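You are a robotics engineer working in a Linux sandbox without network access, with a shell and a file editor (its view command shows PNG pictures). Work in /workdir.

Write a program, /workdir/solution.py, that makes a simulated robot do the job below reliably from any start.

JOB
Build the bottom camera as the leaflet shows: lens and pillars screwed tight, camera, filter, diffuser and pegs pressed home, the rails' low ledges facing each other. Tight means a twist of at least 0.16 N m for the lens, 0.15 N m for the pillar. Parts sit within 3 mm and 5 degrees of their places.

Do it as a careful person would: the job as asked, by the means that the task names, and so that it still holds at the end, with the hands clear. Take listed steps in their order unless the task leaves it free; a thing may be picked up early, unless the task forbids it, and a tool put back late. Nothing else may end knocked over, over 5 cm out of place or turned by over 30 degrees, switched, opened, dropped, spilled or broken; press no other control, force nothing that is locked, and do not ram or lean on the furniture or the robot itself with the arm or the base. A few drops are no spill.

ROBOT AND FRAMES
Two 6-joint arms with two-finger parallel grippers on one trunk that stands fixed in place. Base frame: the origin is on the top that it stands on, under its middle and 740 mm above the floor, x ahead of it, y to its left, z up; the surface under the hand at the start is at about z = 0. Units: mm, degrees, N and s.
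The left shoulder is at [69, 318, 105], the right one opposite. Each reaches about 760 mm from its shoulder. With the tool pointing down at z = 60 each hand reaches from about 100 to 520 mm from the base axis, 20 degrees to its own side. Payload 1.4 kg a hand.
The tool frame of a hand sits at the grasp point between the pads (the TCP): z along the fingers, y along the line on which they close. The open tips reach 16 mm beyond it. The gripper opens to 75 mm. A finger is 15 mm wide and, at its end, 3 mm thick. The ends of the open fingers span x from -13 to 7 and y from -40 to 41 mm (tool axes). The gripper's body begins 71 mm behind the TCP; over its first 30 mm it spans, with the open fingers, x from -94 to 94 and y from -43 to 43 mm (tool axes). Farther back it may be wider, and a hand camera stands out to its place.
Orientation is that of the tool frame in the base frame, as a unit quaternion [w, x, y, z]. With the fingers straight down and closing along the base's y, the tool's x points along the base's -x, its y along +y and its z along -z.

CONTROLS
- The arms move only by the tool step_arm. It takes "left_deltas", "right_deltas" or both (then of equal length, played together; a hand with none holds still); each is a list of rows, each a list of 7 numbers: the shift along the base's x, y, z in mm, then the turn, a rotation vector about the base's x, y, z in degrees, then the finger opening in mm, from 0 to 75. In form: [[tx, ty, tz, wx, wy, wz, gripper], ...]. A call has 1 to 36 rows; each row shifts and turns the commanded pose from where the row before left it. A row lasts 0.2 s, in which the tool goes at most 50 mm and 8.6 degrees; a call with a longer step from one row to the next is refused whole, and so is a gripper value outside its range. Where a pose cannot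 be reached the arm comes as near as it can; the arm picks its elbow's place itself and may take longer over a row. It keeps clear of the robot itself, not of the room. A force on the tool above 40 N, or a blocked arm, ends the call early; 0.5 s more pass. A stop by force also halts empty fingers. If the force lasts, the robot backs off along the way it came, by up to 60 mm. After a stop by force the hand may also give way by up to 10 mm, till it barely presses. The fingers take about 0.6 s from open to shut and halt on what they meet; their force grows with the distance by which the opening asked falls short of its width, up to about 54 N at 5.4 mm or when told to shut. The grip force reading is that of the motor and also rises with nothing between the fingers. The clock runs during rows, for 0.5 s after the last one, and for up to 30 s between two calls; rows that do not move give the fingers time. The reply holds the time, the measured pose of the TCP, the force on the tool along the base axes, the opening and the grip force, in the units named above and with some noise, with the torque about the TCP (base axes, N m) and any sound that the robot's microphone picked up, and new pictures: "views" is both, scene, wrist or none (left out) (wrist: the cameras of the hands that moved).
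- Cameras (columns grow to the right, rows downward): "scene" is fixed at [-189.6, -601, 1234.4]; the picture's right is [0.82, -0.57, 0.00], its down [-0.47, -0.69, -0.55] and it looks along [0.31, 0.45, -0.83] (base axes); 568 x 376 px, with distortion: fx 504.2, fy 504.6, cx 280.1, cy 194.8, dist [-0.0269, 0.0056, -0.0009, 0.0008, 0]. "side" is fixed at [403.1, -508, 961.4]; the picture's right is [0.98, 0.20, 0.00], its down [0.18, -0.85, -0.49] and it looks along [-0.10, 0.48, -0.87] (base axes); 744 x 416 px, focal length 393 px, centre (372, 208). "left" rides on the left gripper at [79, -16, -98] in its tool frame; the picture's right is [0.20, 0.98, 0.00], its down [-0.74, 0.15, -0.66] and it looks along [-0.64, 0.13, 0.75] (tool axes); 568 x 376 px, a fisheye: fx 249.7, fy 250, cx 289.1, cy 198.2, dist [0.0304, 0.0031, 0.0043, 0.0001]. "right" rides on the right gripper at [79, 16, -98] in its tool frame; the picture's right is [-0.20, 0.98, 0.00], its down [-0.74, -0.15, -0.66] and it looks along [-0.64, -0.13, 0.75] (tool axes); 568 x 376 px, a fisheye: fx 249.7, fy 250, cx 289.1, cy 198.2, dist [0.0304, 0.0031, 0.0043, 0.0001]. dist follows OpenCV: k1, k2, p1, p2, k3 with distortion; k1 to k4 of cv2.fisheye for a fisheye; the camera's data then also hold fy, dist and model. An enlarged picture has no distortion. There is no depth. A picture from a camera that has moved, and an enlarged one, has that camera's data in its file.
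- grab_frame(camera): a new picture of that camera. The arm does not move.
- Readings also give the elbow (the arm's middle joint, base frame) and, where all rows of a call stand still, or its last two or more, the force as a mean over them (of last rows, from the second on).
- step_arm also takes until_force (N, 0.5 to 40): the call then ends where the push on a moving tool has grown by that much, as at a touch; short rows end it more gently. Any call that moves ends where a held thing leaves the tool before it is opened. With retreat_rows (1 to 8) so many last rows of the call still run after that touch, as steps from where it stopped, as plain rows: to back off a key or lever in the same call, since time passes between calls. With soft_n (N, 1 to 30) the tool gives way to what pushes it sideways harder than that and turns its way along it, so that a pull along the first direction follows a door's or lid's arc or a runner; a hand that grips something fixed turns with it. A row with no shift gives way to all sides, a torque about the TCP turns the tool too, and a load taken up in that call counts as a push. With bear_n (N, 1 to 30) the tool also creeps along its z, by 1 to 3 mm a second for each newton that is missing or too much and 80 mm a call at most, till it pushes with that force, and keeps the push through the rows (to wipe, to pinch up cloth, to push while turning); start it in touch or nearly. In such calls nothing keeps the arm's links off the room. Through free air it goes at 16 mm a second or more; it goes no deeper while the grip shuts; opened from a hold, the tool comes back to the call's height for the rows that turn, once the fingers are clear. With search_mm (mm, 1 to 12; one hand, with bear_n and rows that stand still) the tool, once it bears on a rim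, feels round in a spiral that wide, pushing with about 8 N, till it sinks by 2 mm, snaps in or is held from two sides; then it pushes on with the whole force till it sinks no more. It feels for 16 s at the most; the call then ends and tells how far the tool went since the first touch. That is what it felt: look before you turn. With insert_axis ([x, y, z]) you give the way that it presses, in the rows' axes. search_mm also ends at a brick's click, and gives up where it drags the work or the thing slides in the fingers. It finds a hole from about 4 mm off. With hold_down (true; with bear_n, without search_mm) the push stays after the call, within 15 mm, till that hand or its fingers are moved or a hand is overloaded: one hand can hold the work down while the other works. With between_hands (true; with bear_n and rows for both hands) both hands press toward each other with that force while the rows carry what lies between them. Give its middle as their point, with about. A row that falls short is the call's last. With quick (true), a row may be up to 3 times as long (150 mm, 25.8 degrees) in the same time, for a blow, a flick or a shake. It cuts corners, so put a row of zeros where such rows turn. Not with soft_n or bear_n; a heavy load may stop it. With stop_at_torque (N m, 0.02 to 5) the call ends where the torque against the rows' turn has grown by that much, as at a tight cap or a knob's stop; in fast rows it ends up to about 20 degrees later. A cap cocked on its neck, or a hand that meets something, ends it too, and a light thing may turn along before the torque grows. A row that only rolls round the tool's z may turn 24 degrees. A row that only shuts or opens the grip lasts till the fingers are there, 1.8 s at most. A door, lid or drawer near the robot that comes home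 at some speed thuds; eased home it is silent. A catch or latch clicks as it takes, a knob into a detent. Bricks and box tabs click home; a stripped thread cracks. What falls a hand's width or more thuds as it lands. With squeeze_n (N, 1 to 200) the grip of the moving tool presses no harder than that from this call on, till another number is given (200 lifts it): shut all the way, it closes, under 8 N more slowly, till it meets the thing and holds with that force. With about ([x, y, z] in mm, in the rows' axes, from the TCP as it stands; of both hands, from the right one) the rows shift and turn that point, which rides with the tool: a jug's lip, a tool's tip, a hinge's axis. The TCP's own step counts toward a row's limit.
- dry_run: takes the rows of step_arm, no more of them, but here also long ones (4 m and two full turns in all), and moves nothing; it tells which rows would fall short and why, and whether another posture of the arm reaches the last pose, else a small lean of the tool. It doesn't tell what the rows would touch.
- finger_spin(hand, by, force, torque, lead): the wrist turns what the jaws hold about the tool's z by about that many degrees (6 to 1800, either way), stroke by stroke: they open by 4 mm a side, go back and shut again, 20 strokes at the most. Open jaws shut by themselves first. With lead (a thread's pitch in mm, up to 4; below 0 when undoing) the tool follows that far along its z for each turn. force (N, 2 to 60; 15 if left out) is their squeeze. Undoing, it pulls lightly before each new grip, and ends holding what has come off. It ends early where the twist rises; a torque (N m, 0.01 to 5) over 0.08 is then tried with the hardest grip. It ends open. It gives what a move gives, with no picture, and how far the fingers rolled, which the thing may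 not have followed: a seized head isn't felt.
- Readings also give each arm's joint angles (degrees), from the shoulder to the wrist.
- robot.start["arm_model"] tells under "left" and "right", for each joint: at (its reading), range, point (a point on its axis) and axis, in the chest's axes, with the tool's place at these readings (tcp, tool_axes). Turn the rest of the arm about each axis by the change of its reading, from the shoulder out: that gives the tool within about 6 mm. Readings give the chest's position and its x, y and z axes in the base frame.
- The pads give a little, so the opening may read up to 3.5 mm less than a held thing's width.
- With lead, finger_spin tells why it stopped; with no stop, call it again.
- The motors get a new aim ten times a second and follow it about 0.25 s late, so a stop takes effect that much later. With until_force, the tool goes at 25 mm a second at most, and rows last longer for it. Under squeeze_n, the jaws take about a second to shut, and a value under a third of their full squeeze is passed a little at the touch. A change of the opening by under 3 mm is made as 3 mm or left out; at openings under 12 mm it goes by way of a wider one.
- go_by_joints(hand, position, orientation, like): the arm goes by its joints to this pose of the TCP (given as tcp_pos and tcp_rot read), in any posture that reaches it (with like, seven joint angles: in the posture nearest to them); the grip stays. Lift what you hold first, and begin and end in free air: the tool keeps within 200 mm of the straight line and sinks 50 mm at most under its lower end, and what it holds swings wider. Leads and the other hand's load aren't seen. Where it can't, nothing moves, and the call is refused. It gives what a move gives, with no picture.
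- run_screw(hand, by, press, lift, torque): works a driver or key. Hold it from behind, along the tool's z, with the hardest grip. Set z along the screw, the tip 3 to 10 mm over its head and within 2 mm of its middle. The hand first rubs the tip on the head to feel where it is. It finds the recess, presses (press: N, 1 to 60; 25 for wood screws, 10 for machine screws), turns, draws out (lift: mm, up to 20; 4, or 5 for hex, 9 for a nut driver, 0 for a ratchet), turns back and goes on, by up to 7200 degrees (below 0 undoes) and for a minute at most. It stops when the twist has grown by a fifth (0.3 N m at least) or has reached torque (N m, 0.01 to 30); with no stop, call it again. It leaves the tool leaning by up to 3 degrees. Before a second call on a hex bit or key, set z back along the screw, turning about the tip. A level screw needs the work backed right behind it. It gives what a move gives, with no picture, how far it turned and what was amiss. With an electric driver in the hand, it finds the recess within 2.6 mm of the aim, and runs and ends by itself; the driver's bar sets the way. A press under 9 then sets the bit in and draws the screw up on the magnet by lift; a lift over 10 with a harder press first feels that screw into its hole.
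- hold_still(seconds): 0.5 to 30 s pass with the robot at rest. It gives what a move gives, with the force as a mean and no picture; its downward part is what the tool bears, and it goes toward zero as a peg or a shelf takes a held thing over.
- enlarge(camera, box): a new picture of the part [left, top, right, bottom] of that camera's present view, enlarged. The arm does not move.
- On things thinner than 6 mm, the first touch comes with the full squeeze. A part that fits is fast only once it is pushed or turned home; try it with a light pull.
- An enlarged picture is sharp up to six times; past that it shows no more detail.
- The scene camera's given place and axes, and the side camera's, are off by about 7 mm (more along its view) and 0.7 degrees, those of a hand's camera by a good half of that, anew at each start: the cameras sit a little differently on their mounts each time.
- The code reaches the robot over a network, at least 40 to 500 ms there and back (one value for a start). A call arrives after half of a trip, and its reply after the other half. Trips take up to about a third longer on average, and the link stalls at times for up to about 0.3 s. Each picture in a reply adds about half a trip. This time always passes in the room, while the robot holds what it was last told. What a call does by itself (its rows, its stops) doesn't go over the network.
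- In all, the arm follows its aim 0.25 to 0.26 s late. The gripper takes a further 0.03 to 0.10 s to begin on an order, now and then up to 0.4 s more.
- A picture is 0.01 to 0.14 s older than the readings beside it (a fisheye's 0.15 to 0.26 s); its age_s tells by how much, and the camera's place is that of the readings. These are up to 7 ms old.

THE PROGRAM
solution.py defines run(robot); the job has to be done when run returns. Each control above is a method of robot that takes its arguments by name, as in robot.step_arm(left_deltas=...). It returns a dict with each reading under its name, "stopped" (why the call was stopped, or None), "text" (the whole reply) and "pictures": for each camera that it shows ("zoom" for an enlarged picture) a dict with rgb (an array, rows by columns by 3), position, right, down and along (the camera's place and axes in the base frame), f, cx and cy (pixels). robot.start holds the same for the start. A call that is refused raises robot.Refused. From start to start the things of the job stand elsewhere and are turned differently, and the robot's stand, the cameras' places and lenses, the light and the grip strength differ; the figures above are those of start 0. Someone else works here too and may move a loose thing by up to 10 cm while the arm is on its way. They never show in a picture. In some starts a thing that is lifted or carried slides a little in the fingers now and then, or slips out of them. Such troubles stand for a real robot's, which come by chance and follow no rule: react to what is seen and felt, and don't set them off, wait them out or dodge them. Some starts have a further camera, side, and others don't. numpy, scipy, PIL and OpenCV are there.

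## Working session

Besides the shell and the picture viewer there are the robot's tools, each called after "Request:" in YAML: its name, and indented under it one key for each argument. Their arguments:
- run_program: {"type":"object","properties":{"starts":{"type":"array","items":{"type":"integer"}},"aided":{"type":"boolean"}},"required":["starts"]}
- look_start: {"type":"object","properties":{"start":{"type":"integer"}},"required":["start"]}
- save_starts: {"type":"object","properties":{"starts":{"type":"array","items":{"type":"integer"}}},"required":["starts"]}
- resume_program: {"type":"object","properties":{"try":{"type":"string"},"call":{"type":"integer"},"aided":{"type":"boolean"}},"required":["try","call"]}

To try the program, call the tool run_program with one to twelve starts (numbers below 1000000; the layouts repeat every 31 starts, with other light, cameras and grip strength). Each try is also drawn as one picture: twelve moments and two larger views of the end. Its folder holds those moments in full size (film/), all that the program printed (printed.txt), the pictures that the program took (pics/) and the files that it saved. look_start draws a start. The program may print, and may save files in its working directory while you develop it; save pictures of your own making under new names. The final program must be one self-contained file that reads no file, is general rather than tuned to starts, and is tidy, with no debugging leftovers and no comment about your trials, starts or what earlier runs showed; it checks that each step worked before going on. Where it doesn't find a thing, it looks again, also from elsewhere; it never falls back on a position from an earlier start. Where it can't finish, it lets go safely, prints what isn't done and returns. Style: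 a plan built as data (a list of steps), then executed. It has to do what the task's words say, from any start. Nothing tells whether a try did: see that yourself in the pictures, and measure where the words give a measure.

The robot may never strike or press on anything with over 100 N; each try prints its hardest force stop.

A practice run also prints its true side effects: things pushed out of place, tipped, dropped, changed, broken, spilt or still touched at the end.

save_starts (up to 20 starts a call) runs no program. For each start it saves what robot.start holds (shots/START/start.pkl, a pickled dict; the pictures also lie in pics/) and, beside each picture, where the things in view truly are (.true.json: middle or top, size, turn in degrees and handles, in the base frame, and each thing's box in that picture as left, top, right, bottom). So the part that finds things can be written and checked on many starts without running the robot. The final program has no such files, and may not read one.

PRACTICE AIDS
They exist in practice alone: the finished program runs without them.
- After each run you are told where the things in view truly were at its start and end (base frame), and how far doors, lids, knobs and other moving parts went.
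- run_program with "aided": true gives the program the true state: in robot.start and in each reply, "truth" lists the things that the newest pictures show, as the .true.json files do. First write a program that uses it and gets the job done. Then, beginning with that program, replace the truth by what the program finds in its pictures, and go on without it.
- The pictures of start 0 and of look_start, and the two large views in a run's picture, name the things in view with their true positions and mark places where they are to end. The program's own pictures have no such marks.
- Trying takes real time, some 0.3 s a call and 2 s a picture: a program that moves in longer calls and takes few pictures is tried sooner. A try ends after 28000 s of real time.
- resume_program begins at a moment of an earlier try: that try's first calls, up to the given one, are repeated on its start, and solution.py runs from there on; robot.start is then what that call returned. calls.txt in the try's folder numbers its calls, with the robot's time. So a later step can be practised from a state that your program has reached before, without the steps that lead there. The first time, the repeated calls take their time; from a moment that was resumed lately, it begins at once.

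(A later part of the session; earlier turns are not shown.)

```bash
cd /workdir; cat dev/src/1_geo.py dev/src/2_shape.py
```

```text
"""Builds the bottom camera with two arms, guided by the cameras on their hands.

One Kalman filter holds the errors of both arms and the pose of every part; it is fed by fitting
the edges of part models to pictures. A planner picks hand, grasp and path, and sets a part down
on the way where it has to be turned or passed to the other hand. PLAN lists the steps.
Units are mm, degrees, N and s; poses are 4x4 matrices in the robot's base frame.
"""
import itertools
from dataclasses import dataclass, field

import cv2
import numpy as np
from numpy.linalg import inv, norm
from scipy.spatial.transform import Rotation

EX, EY, EZ = np.eye(3)
CORNERS = [(1, 1), (1, -1), (-1, -1), (-1, 1)]
RANDOM = np.random.default_rng(0)


class Trouble(Exception):
    """An action did not have the effect that it should have had."""


# ---------------------------------------------------------------- rigid motions

def pose(shift=(0, 0, 0), turn=(0, 0, 0)):
    """Pose(s) from a shift and a rotation vector."""
    shift, turn = np.broadcast_arrays(np.asarray(shift, float), np.asarray(turn, float))
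    T = np.zeros(shift.shape[:-1] + (4, 4))
    R = Rotation.from_rotvec(turn.reshape(-1, 3).copy(), degrees=True).as_matrix()
    T[..., :3, :3], T[..., :3, 3], T[..., 3, 3] = R.reshape(shift.shape + (3,)), shift, 1
    return T


def turned(axis, angle):
    return pose(turn=np.multiply.outer(angle, axis))


def raised(T, height):
    return pose(np.multiply.outer(height, EZ)) @ T


def motion(d):
    return pose(d[..., :3], d[..., 3:])


def twist(T):
    """The inverse of motion()."""
    return np.r_[T[:3, 3], Rotation.from_matrix(T[:3, :3]).as_rotvec(degrees=True)]


def difference(A, B):
    """Shift and turn, in the outer axes, that lead from B to A."""
    return np.r_[A[:3, 3] - B[:3, 3], twist(A @ inv(B))[3:]]


def nudged(T, d):
    """The inverse of difference()."""
    return pose(T[:3, 3] + d[..., :3], d[..., 3:]) @ pose(-T[:3, 3]) @ T


def apply(T, points):
    if T.ndim == 2:
        return points @ T[:3, :3].T + T[:3, 3]
    return points @ T[:, :3, :3].transpose(0, 2, 1) + T[:, None, :3, 3]


def adjoint(T):
    """Maps a small motion of frame T to the same motion of the outer frame."""
    A = np.zeros((6, 6))
    A[:3, :3] = A[3:, 3:] = T[:3, :3]
    A[:3, 3:] = np.radians(np.cross(T[:3, 3], T[:3, :3].T).T)
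    return A


def from_axes(origin, *axes):
    T = pose(origin)
    T[:3, :3] = Rotation.from_matrix(np.transpose(axes)).as_matrix()
    return T


def lean(T):
    """Angle between a pose's z axis and the outer z axis."""
    return np.degrees(np.arccos(np.clip(T[..., 2, 2], -1, 1)))


def unit(v):
    return v / (norm(v, axis=-1, keepdims=True) + 1e-12)


# ---------------------------------------------------------------- shapes

class Shape:
    """Solids, for clearance and for what hides what, and edges, for fitting to pictures.

    An edge sample holds a point, its direction, the normals and widths of the two faces that
    meet there, its rounding, and whether it also shows when it is not part of the outline."""

    def __init__(self):
        self.solids, self.samples, self.cones = [], np.zeros((0, 16)), []

    def edge(self, points, along, a, b, rounding=0, widths=(99, 99), crease=True):
        columns = [np.broadcast_to(v, (len(points), len(np.atleast_2d(v)[0])))
                   for v in (points, along, a, b, (rounding, *widths, crease))]
        self.samples = np.vstack([self.samples, np.hstack(columns)])

    def line(self, start, end, a, b, spacing=5, **options):
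        span = np.subtract(end, start)
        count = int(np.clip(norm(span) / spacing, 3, 24))
        points = start + np.outer((np.arange(count) + 0.5) / count * 0.92 + 0.04, span)
        self.edge(points, unit(span), a, b, **options)

    def rim(self, centre, radius, a, b, rounding=0, **options):
        """A circular edge; the normals a and b are given as (outward, upward)."""
        count = int(np.clip(2 * radius, 12, 56))
        out = turned(EZ, (np.arange(count) + 0.5) * 360 / count)[:, :3, 0]
        a, b = out * a[0] + EZ * a[1], out * b[0] + EZ * b[1]
        points = centre + radius * out - rounding * (a + b)
        self.edge(points, np.cross(EZ, out), a, b, rounding, **options)

    def solid(self, low, high, is_round=False, bore=0):
        centre, half = np.add(high, low) / 2, np.subtract(high, low) / 2
        self.solids.append((centre, half, is_round, bore))
        return self

    def box(self, low, high, rounding=0, crease=True):
        self.solid(np.add(low, 0.3 * rounding), np.subtract(high, 0.3 * rounding))
        centre, half, axes = np.add(high, low) / 2, np.subtract(high, low) / 2, np.eye(3)
        for i, (a, b) in itertools.product(range(3), CORNERS):
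            j, k = (i + 1) % 3, (i + 2) % 3
            middle = centre + (a * axes[j] + b * axes[k]) * (half - rounding)
            reach = axes[i] * (half - rounding)
            self.line(middle - reach, middle + reach, a * axes[j], b * axes[k], rounding=rounding,
                      widths=(2 * half[k], 2 * half[j]), crease=crease)

    def cylinder(self, radius, z0, z1, at=(0, 0), top_radius=None, bore=0, ends=(-1, 1), **options):
        """A cylinder, cone or tube along z; ends tells which of its rims can be seen."""
        radii = {-1: radius, 1: top_radius or radius}
        rounding = options.get("rounding", 0)
        half = min(radii.values()) - 0.3 * rounding
        self.solid((*np.subtract(at, half), z0), (*np.add(at, half), z1 - 0.3 * rounding), True, bore)
        for end in ends:
            centre, widths = (*at, z1 if end > 0 else z0), (z1 - z0, radii[end] - bore)
            self.rim(centre, radii[end], (1, 0), (0, end), widths=widths, **options)
            if bore:
                self.rim(centre, bore, (-1, 0), (0, end), widths=widths)
        self.cones.append((at, radius, radii[1], z0 + rounding, z1 - rounding))

    def bounds(self):
        """Centre and radius of a ball that holds the shape."""
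        ends = np.array([c + s * half for c, half, _, _ in self.solids for s in (-1, 1)])
        return (ends.max(0) + ends.min(0)) / 2, norm(np.ptp(ends, axis=0)) / 2

    def edges(self, eye, focal):
        """Points and directions of the edges that show from eye."""
        points, along, a, b = (self.samples[:, i:i + 3] for i in (0, 3, 6, 9))
        rounding, width_a, width_b, crease = self.samples[:, 12:].T
        sight, distance = unit(eye - points), norm(eye - points, axis=1)
        face_a, face_b = (a * sight).sum(1), (b * sight).sum(1)
        outline = face_a * face_b < 0
        across = unit(np.cross(sight, along))
        across *= np.sign((across * (a + b)).sum(1))[:, None]
        points = points + rounding[:, None] * np.where(outline[:, None], across, unit(a + b))
        distinct = np.minimum(face_a * width_a, face_b * width_b) * focal / distance > 3
        shown = outline | (distinct & (crease > 0))
        points, along = [points[shown]], [along[shown]]
        for at, r0, r1, z0, z1 in self.cones:
            offset, slope = eye[:2] - at, (r1 - r0) / (z1 - z0)
            cosine = (r0 + (eye[2] - z0) * slope) / norm(offset)
            count = int(np.clip((z1 - z0) / 2.5, 2, 24))
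            rise = (z1 - z0) * ((np.arange(count) + 0.5) / count * 0.9 + 0.05)
            for side in (-1, 1) if abs(cosine) < 1 else ():
                angle = np.arctan2(offset[1], offset[0]) + side * np.arccos(cosine)
                out = np.array([np.cos(angle), np.sin(angle), 0])
                points.append((*at, z0) + r0 * out + np.outer(rise, EZ + slope * out))
                along.append(np.tile(EZ + slope * out, (count, 1)))
        points, along = np.vstack(points), np.vstack(along)
        shown = ~self.hides(eye, points)
        return points[shown], along[shown]

    def hides(self, eye, points, margin=-0.15):
        """Which points lie behind the shape, grown by margin, as seen from eye."""
        rays = points - eye + 1e-9
        hidden = np.zeros(len(points), bool)
        for centre, half, is_round, bore in self.solids:
            start = eye - centre
            low, high = (-half - margin - start) / rays, (half + margin - start) / rays
            enter = np.minimum(low, high).max(1).clip(0)
            leave = np.maximum(low, high).min(1).clip(None, 1)
            if is_round:
                square = (rays[:, :2] ** 2).sum(1)
                nearest = -rays[:, :2] @ start[:2] / square
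                miss = start[:2] @ start[:2] / square - nearest ** 2
                outer, inner = (np.sqrt((r * r / square - miss).clip(0))
                                for r in (half[0] + margin, max(bore - margin, 0)))
                enter, leave = np.maximum(enter, nearest - outer), np.minimum(leave, nearest + outer)
                leave[(enter > nearest - inner) & (leave < nearest + inner)] = -1
            hidden |= enter < leave
        return hidden

    def balls(self):
        """Rows of centre and radius that roughly fill the shape."""
        rows = []
        for centre, half, is_round, _ in self.solids:
            radius = min(half.min(), 13)
            steps = [np.linspace(radius - h, h - radius, int((h - radius) / 6 + 1.9)) for h in half]
            grid = np.array(list(itertools.product(*steps)))
            if is_round:
                grid = grid[norm(grid[:, :2], axis=1) <= half[0] - radius + 3]
            rows.append(np.c_[centre + grid, np.full(len(grid), radius)])
        return np.vstack(rows)


class Fingers(Shape):
    """The gripper at one opening, in the tool frame."""

    # A finger's cross-sections: z, least x, greatest x, thickness.
    SECTIONS = np.array([(-71, -92, 14, 25), (-54, -88, 11, 25), (-40, -55, 10, 18),
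                         (-15, -29, 8, 8), (0, -18, 7, 5), (14, -5, 7, 3)], float)
    OUTER = np.array([(6.24, 3.0, 13.3), (6.41, 7.56, -13.13), (6.51, 23.65, -51.94)])
    INNER = np.array([(6.8, -0.08, 13.95), (-4.61, -0.04, 14.29), (-17.49, 0, 0.35)])
    # Balls round the gripper's body and the wrist.
    BODY = np.array([(x, y, -84, 17) for x in (-80, -54, -28, -2) for y in (-30, 0, 30)]
                    + [(-44, 0, z, 38) for z in (-115, -140, -166)] + [(25, 0, -125, 15)], float)

    def __init__(self, opening):
        super().__init__()
        self.opening = opening
        self.solid((-20, -opening / 2 - 20, -50), (10, opening / 2 + 20, 14))

    def edges(self, eye, focal):
        points, along = [], []
        for side in (-1, 1):
            inner_shows = side * eye[1] < self.opening / 2 - 3
            for corners in (self.OUTER, self.INNER)[:1 + inner_shows]:
                corners = (corners + EY * self.opening / 2) * (1, side, 1)
                for start, end in zip(corners, corners[1:]):
                    points.append(start + np.outer(np.linspace(0.08, 0.85, 14), end - start))
                    along.append(np.tile(unit(end - start), (14, 1)))
        return np.vstack(points), np.vstack(along)

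    def hides(self, eye, points, margin=0.7):
        z = np.arange(-70, 14.1, 3)
        least, greatest, thickness = (np.interp(z, *self.SECTIONS[:, [0, i]].T) for i in (1, 2, 3))
        rays = points - eye
        share = (z - eye[2]) / np.maximum(rays[:, 2:], 1e-3)
        x, y = eye[0] + share * rays[:, :1], eye[1] + share * rays[:, 1:2]
        depth = np.abs(y) - self.opening / 2
        finger = (x > least - margin) & (x < greatest + margin) \
            & (depth > -margin) & (depth < thickness + margin)
        body = (z < -58) & (x < 10) & (np.abs(y) < 75)
        return ((finger | body) & (share < 1)).any(1)

    def balls(self):
        rows = []
        for z in (14, 7, 0, -8, -17, -28, -40, -54, -68):
            least, greatest, thickness = (np.interp(z, *self.SECTIONS[:, [0, i]].T) for i in (1, 2, 3))
            radius = thickness / 2
            for x in np.linspace(least + radius, greatest - radius, 3 if z > -10 else 4):
                rows.append((x, radius, z, radius))
        rows = np.array(rows + [(x, y, -56, 4) for x in (-93, 11) for y in (4, 26)]) + (0, self.opening / 2, 0, 0)
        return np.vstack([rows, rows * (1, -1, 1, 1)])


def base_shape():
    shape = Shape()
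    shape.box((-88, -70, 0), (88, 70, 14), rounding=1.4, crease=False)
    for a, b in CORNERS:
        shape.cylinder(4, 14, 25.7, (72.2 * a, 54.2 * b), ends=(1,))
    inner, outer, top = 22.65, 28.25, 23.2
    for side in turned(EZ, [0, 90, 180, 270]):
        out, across = side[:3, 0], side[:3, 1]
        ends = apply(side, np.array([(inner, -outer, 14), (outer, outer, top)]))
        shape.solid(ends.min(0), ends.max(0))
        for reach, normal in ((outer, out), (inner, -out)):
            for z, widths in ((14, (99, 99)), (top, (9, 5.6))):
                middle = out * reach + z * EZ
                shape.line(middle - across * reach, middle + across * reach, normal, EZ, widths=widths)
    return shape


def camera_shape():
    shape = Shape()
    shape.box((-22, -22, 0), (22, 22, 40), rounding=2, crease=False)
    shape.cylinder(17, 40, 45, bore=12.9, ends=(1,))
    shape.rim((0, 0, 40), 17, (1, 0), (0, 1))
    return shape


def lens_shape():
    shape = Shape()
    shape.cylinder(12, 0, 4, ends=(-1,))
    shape.cylinder(17, 4, 40)
    shape.cylinder(14.8, 40, 48, ends=(1,))
    for z in (20.8, 22.1):
        shape.rim((0, 0, z), 17, (1, 0), (1, 0))
    shape.rim((0, 0, 48), 12, (0, 1), (0, 1))
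    return shape


def filter_shape():
    shape = Shape()
    shape.cylinder(19, 0, 12, rounding=1, crease=False)
    shape.rim((0, 0, 12), 15, (0, 1), (0, 1))
    return shape


def pillar_shape():
    shape = Shape()
    shape.cylinder(13, 0, 80, rounding=0.7)
    shape.cylinder(3.6, 80, 90, ends=())
    shape.cylinder(3.6, 90, 93, top_radius=2.2, ends=(1,))
    return shape


def plate_shape():
    shape = Shape()
    shape.box((-84, -66, 0), (84, 66, 6))
    shape.cylinder(25, 6, 16, bore=21.3, ends=(1,))
    shape.rim((0, 0, 6), 25, (1, 0), (0, 1))
    for a, b in CORNERS:
        shape.rim((72 * a, 54 * b, 6), 4.6, (-1, 0), (0, 1))
        shape.rim((64 * a, 28 * b, 6), 4.4, (-1, 0), (0, 1))
    return shape


def light_shape():
    shape = Shape()
    shape.cylinder(46, 0, 28, bore=26.2)
    return shape


def diffuser_shape():
    shape = Shape()
    shape.cylinder(25.5, 0, 8, bore=21.5, ends=(-1,))
    shape.cylinder(46, 8, 16, bore=21.5)
    return shape


def peg_shape():
    shape = Shape()
    shape.cylinder(3.6, 0, 8, ends=())
    shape.cylinder(7, 8, 58, rounding=0.6, crease=False)
    shape.cylinder(3, 58, 63.6, ends=())
    shape.cylinder(3, 63.6, 67, top_radius=1.6, ends=(1,), crease=False)
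    return shape


def rail_shape():
    shape = Shape()
    shape.box((-78, -7, 0), (78, 7, 10))
    shape.box((-56, -2.5, 10), (56, 7, 16))
    for x in (-64, 64):
        shape.rim((x, 0, 10), 3.4, (-1, 0), (0, 1))
    return shape


class Obstacles:
    """The table and a set of posed shapes, asked for their distance from balls."""

    FAR = 30.0

    def __init__(self, posed_shapes):
        self.solids, boxes = [], []
        for T, shape in posed_shapes:
            for centre, half, is_round, bore in shape.solids:
                frame = T @ pose(centre)
                self.solids.append((inv(frame).astype(np.float32), half, is_round, bore))
                boxes.append(frame[:3, 3] + np.outer((-1, 1), np.abs(frame[:3, :3]) @ half))
        self.low, self.high = np.array(boxes).transpose(1, 0, 2)

    def gaps(self, points, radii, floor=0):
        """For each row of balls, the least gap between them and anything."""
        gaps = np.minimum(self.FAR, (points[..., 2] - radii).min(1) - floor)
        points, reach = points.astype(np.float32), radii.max() + self.FAR
        low, high = points.min(1)[:, None] - reach, points.max(1)[:, None] + reach
        near = ((self.low < high) & (self.high > low)).all(2)
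        for i in np.flatnonzero(near.any(0)):
            to_local, half, is_round, bore = self.solids[i]
            x, y, z = np.abs(apply(to_local, points[near[:, i]])).transpose(2, 0, 1)
            if is_round:
                radius = np.hypot(x, y)
                side = np.maximum(radius - half[0], bore - radius)
            else:
                side = np.maximum(x - half[0], y - half[1])
            gap = (np.maximum(side, z - half[2]) - radii).min(1)
            gaps[near[:, i]] = np.minimum(gaps[near[:, i]], gap)
        return gaps
```

```bash
cd /workdir; cat dev/src/3_vision.py
```

```text
# ---------------------------------------------------------------- estimation

class Unknown:
    """Six numbers of the filter's state: a pose within a parent, or six joint offsets."""

    def __init__(self, state, value, sigma, parent=None):
        self.state, self.value, self.parent = state, value, parent
        self.index = slice(len(state.covariance), len(state.covariance) + 6)
        state.unknowns.append(self)
        state.covariance = np.pad(state.covariance, (0, 6))
        self.loosen(sigma)

    def loosen(self, sigma, keep=1, pivot=(0, 0, 0)):
        """Keeps a share of the present uncertainty and adds to it, with turns about pivot."""
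        covariance, root = self.state.covariance, adjoint(pose(pivot)) * sigma
        covariance[self.index] *= keep
        covariance[:, self.index] *= keep
        covariance[self.index, self.index] += root @ root.T

    def reset(self, value, sigma, parent=None, pivot=(0, 0, 0)):
        self.value, self.parent = value, parent
        self.loosen(sigma, 0, pivot)

    def nudge(self, d):
        self.value = self.value + d if self.value.ndim == 1 else nudged(self.value, d)

    @property
    def pose(self):
        return self.parent.pose @ self.value if self.parent else self.value

    def jacobian(self):
        """How the state moves this frame, as a motion of the base frame."""
        outer = self.parent.pose if self.parent else np.eye(4)
        J = self.parent.jacobian() if self.parent else np.zeros((6, len(self.state.covariance)))
        J[:, self.index] += adjoint(outer @ pose(self.value[:3, 3]))
        return J


class State:
    """An error-state Kalman filter."""

    def __init__(self):
        self.unknowns, self.covariance = [], np.zeros((0, 0))

    def relative(self, camera, part):
        """A part's pose in a camera, with Jacobian and covariance in the part's own axes."""
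        J = adjoint(inv(part.pose)) @ (part.jacobian() - camera.jacobian())
        return inv(camera.pose) @ part.pose, J, J @ self.covariance @ J.T

    def update(self, J, information, pull, noise):
        """Takes in the likelihood exp(pull.d - d.information.d / 2), blurred by noise, of d = J x."""
        blur = inv(np.eye(6) + information @ noise)
        information, pull, cross = blur @ information, blur @ pull, self.covariance @ J.T
        gain = cross @ inv(np.eye(6) + information @ J @ cross)
        self.covariance -= gain @ information @ cross.T
        self.covariance = (self.covariance + self.covariance.T) / 2
        change = gain @ pull
        for unknown in self.unknowns:
            unknown.nudge(change[unknown.index])


@dataclass
class Fit:
    """A shape's pose in a camera, as its edges in one picture tell it."""
    pose: np.ndarray
    quality: float      # share of the shape's edge points that lie on an edge in the picture
    count: int
    information: np.ndarray
    pull: np.ndarray
    surprise: float     # squared distance from the expected pose, in standard deviations


def contrast(gradient):
    grey = gradient.mean(-1, keepdims=True)
    return np.sqrt(grey[..., 0] ** 2 + 3 * ((gradient - grey) ** 2).sum(-1))


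class View:
    """One picture of a hand's camera, whole (fisheye) or enlarged (pinhole)."""

    def __init__(self, picture):
        self.rgb = picture["rgb"]
        self.size = np.array(self.rgb.shape[1::-1])
        self.focal = np.array([picture["f"], picture.get("fy", picture["f"])])
        self.centre = np.array([picture["cx"], picture["cy"]])
        self.fisheye = picture["dist"] if picture.get("model") == "fisheye" else None
        self.read_pose = from_axes(*(picture[key] for key in ("position", "right", "down", "along")))
        self.image = cv2.GaussianBlur(np.sqrt(self.rgb.astype(np.float32) * 160 + 400), (0, 0), 0.8)

    def pixels(self, points):
        if self.fisheye is None:
            return points[..., :2] / np.maximum(points[..., 2:], 1e-3) * self.focal + self.centre
        angle = np.arctan2(norm(points[..., :2], axis=-1), points[..., 2])
        bent = angle * np.polyval([*self.fisheye[::-1], 1], angle ** 2)
        return unit(points[..., :2]) * bent[..., None] * self.focal + self.centre

    def shows(self, points, border=4):
        uv = self.pixels(points)
        return (points[..., 2] > 20) & ((uv > border) & (uv < self.size - 1 - border)).all(-1)

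    def project_edges(self, T, points, along):
        """Pixels and pixel normals of edge points."""
        uv = self.pixels(apply(T, points))
        tangent = unit(self.pixels(apply(T, points + 0.1 * along)) - uv)
        return uv, tangent[..., ::-1] * (1, -1)

    def edge_jacobian(self, T, points, uv, normals):
        moved = self.pixels(apply(T @ motion(0.01 * np.eye(6)), points))
        return ((moved - uv) * normals).sum(-1).T / 0.01

    def edges_across(self, uv, normals, reach):
        """Offsets and strengths of the three clearest picture edges along each normal."""
        steps = np.arange(-reach - 2, reach + 3)
        lines = uv[:, None] + steps[:, None] * normals[:, None]
        sideways = normals[:, None, ::-1] * (1, -1)
        profile = sum(cv2.remap(self.image, (lines + k * sideways).astype(np.float32), None,
                                cv2.INTER_LINEAR, borderMode=cv2.BORDER_REPLICATE) for k in (-2, 0, 2))
        slope = contrast((profile[:, 2:] - profile[:, :-2]) / 6)
        before, here, after = slope[:, :-2], slope[:, 1:-1], slope[:, 2:]
        strength = np.where((here >= before) & (here > after) & (here > 1.2), here, 0)
        offset = steps[2:-2] + (before - after) / np.minimum(before - 2 * here + after, -1e-6) / 2
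        best = np.argsort(-strength, axis=1)[:, :3]
        return (np.take_along_axis(np.where(strength > 0, offset, 1e3), best, 1),
                np.take_along_axis(strength, best, 1))

    def edge_maps(self, scale):
        """Blurred maps of the edges of eight directions, in a picture scaled down."""
        image = cv2.resize(self.image, None, fx=scale, fy=scale, interpolation=cv2.INTER_AREA)
        dx, dy = cv2.Sobel(image, -1, 1, 0) / 8, cv2.Sobel(image, -1, 0, 1) / 8
        slopes = [contrast(dx * np.cos(a) + dy * np.sin(a)) for a in np.arange(8) * np.pi / 8]
        maps = np.array([np.clip((slopes[k] - slopes[k - 4] - 1) / 6, 0, 1) for k in range(8)], np.float32)
        maps = np.array([cv2.GaussianBlur(m, (0, 0), 1.2) for m in maps])
        maps[:, [0, -1]] = maps[:, :, [0, -1]] = 0
        return maps

    def search(self, T, covariance, points, along, spread):
        """A few poses near T that put the edge points on picture edges; a random search."""
        scale = min(1, max(5 / spread, 0.7 * norm(T[:3, 3]) / self.focal[0]))
        maps, root = self.edge_maps(scale), np.linalg.cholesky(covariance)
        pick = RANDOM.permutation(len(points))[:70]
        best = np.zeros((1, 6))
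        for count, width in ((1200, 1.2), (700, 0.4), (400, 0.15)):
            tried = best[RANDOM.integers(len(best), size=count)] + width * RANDOM.normal(size=(count, 6))
            tried[:len(best)] = best
            uv, normals = self.project_edges(T @ motion(tried @ root.T), points[pick], along[pick])
            direction = np.round(np.arctan2(normals[..., 1], normals[..., 0]) * 8 / np.pi).astype(int) % 8
            u, v = ((uv + 0.5) * scale).astype(int).clip(0, np.array(maps.shape[:0:-1]) - 1).transpose(2, 0, 1)
            score = maps[direction, v, u].mean(1) - 0.001 * (tried ** 2).sum(1)
            best = tried[np.argsort(-score)[:20]]
        return list(T @ motion(best[[0, 2, 8]] @ root.T)), 2.5 / scale

    def fit(self, shape, expected, covariance, hidden):
        """Fits a shape near an expected pose; hidden() masks points that other things cover."""
        def visible(T):
            points, along = shape.edges(inv(T)[:3, 3], self.focal[0])
            shown = self.shows(apply(T, points))
            shown[shown] = ~hidden(apply(T, points[shown]))
            return points[shown], along[shown]

        def refine(T, reach):
            for reach in np.ceil([reach + tolerance, reach / 2 + tolerance, 2 + tolerance]).astype(int):
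                points, along = visible(T)
                if len(points) < 12:
                    return None
                uv, normals = self.project_edges(T, points, along)
                offsets, strengths = self.edges_across(uv, normals, reach)
                J, so_far = self.edge_jacobian(T, points, uv, normals), twist(inv(expected) @ T)
                d, rows = np.zeros(6), np.arange(len(points))
                for width in np.geomspace(reach, max(reach / 4, tolerance), 5):
                    misses = (offsets - (J @ d)[:, None]) / width
                    weights = np.minimum(strengths / 6, 1) / (1 + misses ** 2) ** 2
                    chosen = weights.argmax(1)
                    weight, offset = weights[rows, chosen] / width ** 2, offsets[rows, chosen]
                    information, pull = J.T @ (J * weight[:, None]), J.T @ (weight * offset)
                    d = np.linalg.solve(information + prior, pull - prior @ so_far)
                T = T @ motion(d)
            on_edge = np.abs(offsets - (J @ d)[:, None]) < tolerance
            quality = (on_edge * np.minimum(strengths / 3, 1)).max(1).mean()
            return Fit(T, quality, len(points), information, pull + information @ so_far,
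                       (so_far + d) @ prior @ (so_far + d))

        points, along = visible(expected)
        if len(points) < 12:
            return None
        covariance = covariance + 0.01 * np.eye(6)
        prior = inv(covariance)
        tolerance = 0.6 + 0.12 * self.focal[0] / norm(expected[:3, 3])
        J = self.edge_jacobian(expected, points, *self.project_edges(expected, points, along))
        spread = np.sqrt(((J @ covariance) * J).sum(1).mean())
        fits = [refine(expected, min(2.5 * spread, 10))]
        if spread > 2.5:
            starts, reach = self.search(expected, covariance, points, along, spread)
            fits += [refine(T, reach) for T in starts]
        return max(filter(None, fits), key=lambda fit: fit.quality - 0.002 * fit.surprise, default=None)
```

```bash
cd /workdir; cat dev/src/4_arm.py
```

```text
# ---------------------------------------------------------------- arms

class Linkage:
    """Closed-form kinematics of one arm as its motors read it.

    Its six angles are: heading, upper arm's elevation, elbow, wrist pitch, wrist side tilt, roll."""

    def __init__(self, model, chest):
        joints = [i for i, axis in enumerate(model["axis"]) if any(axis)]
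        points = np.array(model["point"])[joints] + chest
        axes = unit(np.array(model["axis"])[joints])
        tool = from_axes(np.add(model["tcp"], chest), *model["tool_axes"])
        reach = np.linalg.lstsq(np.c_[axes[4], -axes[5]], points[5] - points[4], rcond=None)[0][0]
        wrist = points[4] + reach * axes[4]
        self.foot, self.wrist = points[0] * (1, 1, 0), apply(inv(tool), wrist)
        self.shoulder = np.array([norm((points[1] - points[0])[:2]), points[1, 2]])
        self.lengths = norm(np.diff([*points[1:4], wrist], axis=0), axis=1)
        jogged = pose(points) @ pose(turn=axes) @ pose(-points) @ tool
        signs = np.sign(np.diag(self.angles(jogged) - self.angles(tool)))
        travel = np.array(model["range"])[joints].T - np.array(model["at"])[joints]
        self.low, self.high = np.sort(self.angles(tool) + signs * travel, axis=0)

    def angles(self, T):
        """Inverse kinematics; NaN beyond the arm's length."""
        upper, fore, last = self.lengths
        R = T[..., :3, :3]
        x, y, z = np.moveaxis(T[..., :3, 3] + R @ self.wrist - self.foot, -1, 0)
        heading = np.arctan2(y, x)
        cos, sin = np.cos(heading)[..., None], np.sin(heading)[..., None]
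        out, across = cos * R[..., 0, :] + sin * R[..., 1, :], cos * R[..., 1, :] - sin * R[..., 0, :]
        pitch = np.arctan2(out[..., 2], -R[..., 2, 2])
        ahead = np.hypot(x, y) - last * np.sin(pitch) - self.shoulder[0]
        above = z + last * np.cos(pitch) - self.shoulder[1]
        span, slope = np.hypot(ahead, above), np.arctan2(above, ahead)
        with np.errstate(invalid="ignore"):
            a = slope + np.arccos((upper ** 2 + span ** 2 - fore ** 2) / (2 * upper * span))
            b = slope - np.arccos((fore ** 2 + span ** 2 - upper ** 2) / (2 * fore * span))
        side, roll = np.arcsin(across[..., 2].clip(-1, 1)), np.arctan2(across[..., 0], across[..., 1])
        return np.degrees(np.stack([heading, a, b - a, pitch - b, side, roll], -1))

    def joints(self, angles):
        """Places of shoulder, elbow, wrist pitch joint and wrist."""
        heading = np.radians(angles[..., :1])
        slopes = np.radians(np.cumsum(angles[..., 1:4], -1) - (0, 0, 90))
        ahead, above = (start + np.cumsum(np.insert(self.lengths * f(slopes), 0, 0, -1), -1)
                        for start, f in zip(self.shoulder, (np.cos, np.sin)))
        return self.foot + np.stack([ahead * np.cos(heading), ahead * np.sin(heading), above], -1)

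    def tool(self, angles):
        """Forward kinematics."""
        T = turned(EZ, angles[..., 0]) @ turned(EY, -angles[..., 1:4].sum(-1)) \
            @ turned(EX, angles[..., 4]) @ turned(EY, 180) @ turned(EZ, angles[..., 5])
        T[..., :3, 3] = self.joints(angles)[..., 3, :] - T[..., :3, :3] @ self.wrist
        return T

    def slack(self, angles):
        """Degrees left to the nearest joint limit, or to a stretched elbow."""
        room = np.minimum(angles - self.low, self.high - angles).min(-1)
        return np.nan_to_num(np.minimum(room, -angles[..., 2] - 20), nan=-99)


class Arm:
    """One arm with its hand and camera. Poses are true ones; angles are those of the motors."""

    DEAD_BAND = np.array([0.4, 0.8, 0.8, 0.7, 0.6, 0.6])     # what friction holds a joint back by
    STIFFNESS = np.array([80, 80, 80, 10, 10, 10])           # N m a radian
    LOCAL_ERROR = np.array([0.8, 0.8, 0.8, 0.25, 0.25, 0.25])
    FULL_SQUEEZE = 200

    def __init__(self, robot, side, state):
        self.robot, self.side, self.state = robot, side, state
        self.linkage = Linkage(robot.start["arm_model"][side], robot.start["chest position"])
        self.reply, self.held, self.grip, self.heard = robot.start, None, 75.0, []
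        self.aim = self.read_pose()
        self.angles = self.linkage.angles(self.aim)
        self.lead, self.sag = np.zeros((2, 6))
        self.lens = View(robot.start["pictures"][side])
        self.read_camera = inv(self.aim) @ self.lens.read_pose
        self.mount = Unknown(state, pose(self.linkage.foot), (12, 9, 6, 1, 1, 1.5))
        self.offsets = Unknown(state, np.zeros(6), (0.1, 1.5, 1.5, 4, 3, 3))
        self.local = Unknown(state, np.eye(4), self.LOCAL_ERROR)
        self.camera_place = Unknown(state, self.read_camera, (8, 5, 8, 0.5, 0.5, 0.5), self)

    # The model

    def reading(self, name):
        return np.array(self.reply[f"{self.side}_{name}"])

    def read_pose(self):
        w, x, y, z = self.reading("tcp_rot")
        return pose(self.reading("tcp_pos"), Rotation.from_quat([x, y, z, w]).as_rotvec(degrees=True))

    def placing(self):
        return self.mount.value @ pose(-self.linkage.foot)

    def tool(self, angles):
        return self.placing() @ self.linkage.tool(angles + self.offsets.value) @ self.local.value

    def solve(self, T):
        return self.linkage.angles(inv(self.placing()) @ T @ inv(self.local.value)) - self.offsets.value

    @property
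    def pose(self):
        return self.tool(self.angles)

    def jacobian(self):
        J, T = self.mount.jacobian(), self.pose
        jogs = inv(T) @ self.tool(self.angles + 0.01 * np.eye(6))
        J[:, self.offsets.index] = adjoint(T) @ np.array([twist(jog) for jog in jogs]).T / 0.01
        J[:, self.local.index] = adjoint(T)
        return J

    def moved_to(self, read_pose):
        """Takes a new reading; what the model misses locally fades with the way gone."""
        angles = self.linkage.angles(read_pose)
        way = norm(angles - self.angles)
        keep = np.exp(-way / 40 - 0.06 * min(way, 1))
        self.local.value = motion(keep * twist(self.local.value))
        self.local.loosen(self.LOCAL_ERROR * np.sqrt(1 - keep ** 2), keep)
        self.angles = angles

    def limbs(self, angles):
        """Centres and radii of balls along the links."""
        joints = self.linkage.joints(angles + self.offsets.value)
        blend = np.array([np.interp(np.r_[0.4:2:0.2, 2, 2.5], range(4), row) for row in np.eye(4)]).T
        return apply(self.placing(), blend @ joints), np.full(len(blend), 42.0)

    def gaps(self, angles, obstacles, opening, load=None):
        """Least gaps of the fingers (with the balls of a load), and of the rest of the arm."""
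        T, fingers = self.tool(angles), Fingers(opening).balls()
        camera = apply(self.camera_place.value, np.array([(-8, 0, -11), (8, 0, -11)]))
        body = np.vstack([Fingers.BODY, np.c_[camera, (18, 18)]])
        near = obstacles.gaps(apply(T, fingers[:, :3]), fingers[:, 3], floor=-1)
        if load is not None:
            near = np.minimum(near, obstacles.gaps(apply(T, load[:, :3]), load[:, 3]))
        return near, np.minimum(obstacles.gaps(apply(T, body[:, :3]), body[:, 3]),
                                obstacles.gaps(*self.limbs(angles)))

    # Motion

    def call(self, control, **arguments):
        self.reply = getattr(self.robot, control)(**arguments)
        self.heard += [line for line in self.reply["text"].splitlines() if line.startswith("heard")]
        self.moved_to(self.read_pose())
        return self.reply

    def send(self, aims, **options):
        """Plays one row for each aim. Tells whether the call was cut short."""
        for first in range(0, len(aims), 36):
            rows = []
            for aim in aims[first:first + 36]:
                rows.append([*map(float, difference(aim, self.aim)), float(self.grip)])
                self.aim = aim
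            if self.call("step_arm", **{f"{self.side}_deltas": rows}, **options)["stopped"]:
                self.aim = self.read_pose()
                return True
        return False

    def give(self, angles, force):
        """How far the joints give under a downward force on what the hand holds."""
        point = apply(self.held.value, self.held.shape.bounds()[0]) if self.held else 14 * EZ
        heights = apply(self.tool(angles + 0.01 * np.eye(7, 6)), point[None])[:, 0, 2]
        return -force * (heights[:6] - heights[6]) / 0.01 * np.degrees(1) ** 2 / 1000 / self.STIFFNESS

    def follow(self, way, speed=30, rest=2, push=0, **options):
        """Takes the joints through postures, by at most speed mm a row, pushing down with a force.

        The aim leads each joint by what friction, the load and the push take of it."""
        aims, start = [], self.linkage.angles(self.aim)
        push -= self.held.kind.weight if self.held else 0
        for before, posture in zip([self.angles, *way], way):
            step = posture - before
            self.lead = np.where(np.abs(step) > 0.12, np.sign(step) * self.DEAD_BAND, self.lead)
            end = posture + self.lead + self.sag + self.give(posture, push)
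            end = end.clip(self.linkage.low + 0.2, self.linkage.high - 0.2)
            fine = self.linkage.tool(np.linspace(start, end, 9))
            steps = np.array([difference(b, a) for a, b in zip(fine, fine[1:])])
            rows = 8 * max(norm(steps[:, :3], axis=1).max() / speed, norm(steps[:, 3:], axis=1).max() / 8)
            rows = int(max(rows, np.abs(end - start).max() / 10)) + 1
            aims += list(self.linkage.tool(np.linspace(start, end, rows + 1)[1:]))
            start = end
        if self.send(aims + aims[-1:] * rest, **options):
            raise Trouble("the arm was stopped: " + self.reply["stopped"])

    def glide(self, T, speed=12, **options):
        """Moves the tool along a straight line."""
        d = difference(T, self.pose)
        count = int(max(norm(d[:3]) / 12, norm(d[3:]) / 6)) + 1
        way = self.solve(nudged(self.pose, np.outer(np.arange(1, count + 1) / count, d)))
        if self.linkage.slack(way).min() < -2:
            raise Trouble("a straight move is out of reach")
        self.follow(way, speed, **options)

    def come_down(self, target, point, rise, learning):
        """Comes down on a pose, and learns by how much the joints miss it.

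        Friction makes small moves jump, so all joints first back off, rocking round a point."""
        goal, pivot = self.solve(target), pose(point)
        rocks = np.c_[np.tile(rise * EZ, (8, 1)), list(itertools.product((-3, 3), repeat=3))]
        backs = self.solve(nudged(target @ pivot, rocks) @ inv(pivot))
        play = np.nan_to_num(np.abs(backs - goal) / self.DEAD_BAND).min(1)
        out = backs[np.argmax(play + self.linkage.slack(backs).clip(None, 2))]
        if min(self.linkage.slack(goal), self.linkage.slack(out)) < -1:
            raise Trouble("the place is out of reach")
        self.follow([out, out, (out + goal) / 2, goal], 6)
        self.sag = np.clip(self.sag + (goal - self.angles) * learning, -1.5, 1.5)

    def renew_aim(self):
        """Sets the robot's aim to where the hand is; for free air, when the aim is in doubt."""
        self.aim = self.linkage.tool(self.angles.clip(self.linkage.low + 1, self.linkage.high - 1))
        x, y, z, w = map(float, Rotation.from_matrix(self.aim[:3, :3]).as_quat())
        self.call("go_by_joints", hand=self.side, position=self.aim[:3, 3].tolist(), orientation=[w, x, y, z])

    def set_grip(self, opening, squeeze=FULL_SQUEEZE):
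        self.grip = min(opening, 75)
        self.send([self.aim] * 3, squeeze_n=squeeze)
        return float(self.reading("grip_width"))

    def picture(self, points=None):
        """The camera's whole view, or an enlarged part of it round the given points."""
        if points is None:
            view = View(self.robot.grab_frame(camera=self.side)["pictures"][self.side])
        else:
            uv = self.lens.pixels(apply(inv(self.camera_place.pose), points))
            half = np.clip(np.ptp(uv, axis=0).max() / 2 + 12, 60, 180)
            middle = np.clip((uv.min(0) + uv.max(0)) / 2, half, self.lens.size - half)
            box = [*map(float, middle - half), *map(float, middle + half)]
            view = View(self.robot.enlarge(camera=self.side, box=box)["pictures"]["zoom"])
        self.moved_to(view.read_pose @ inv(self.read_camera))
        return view
```

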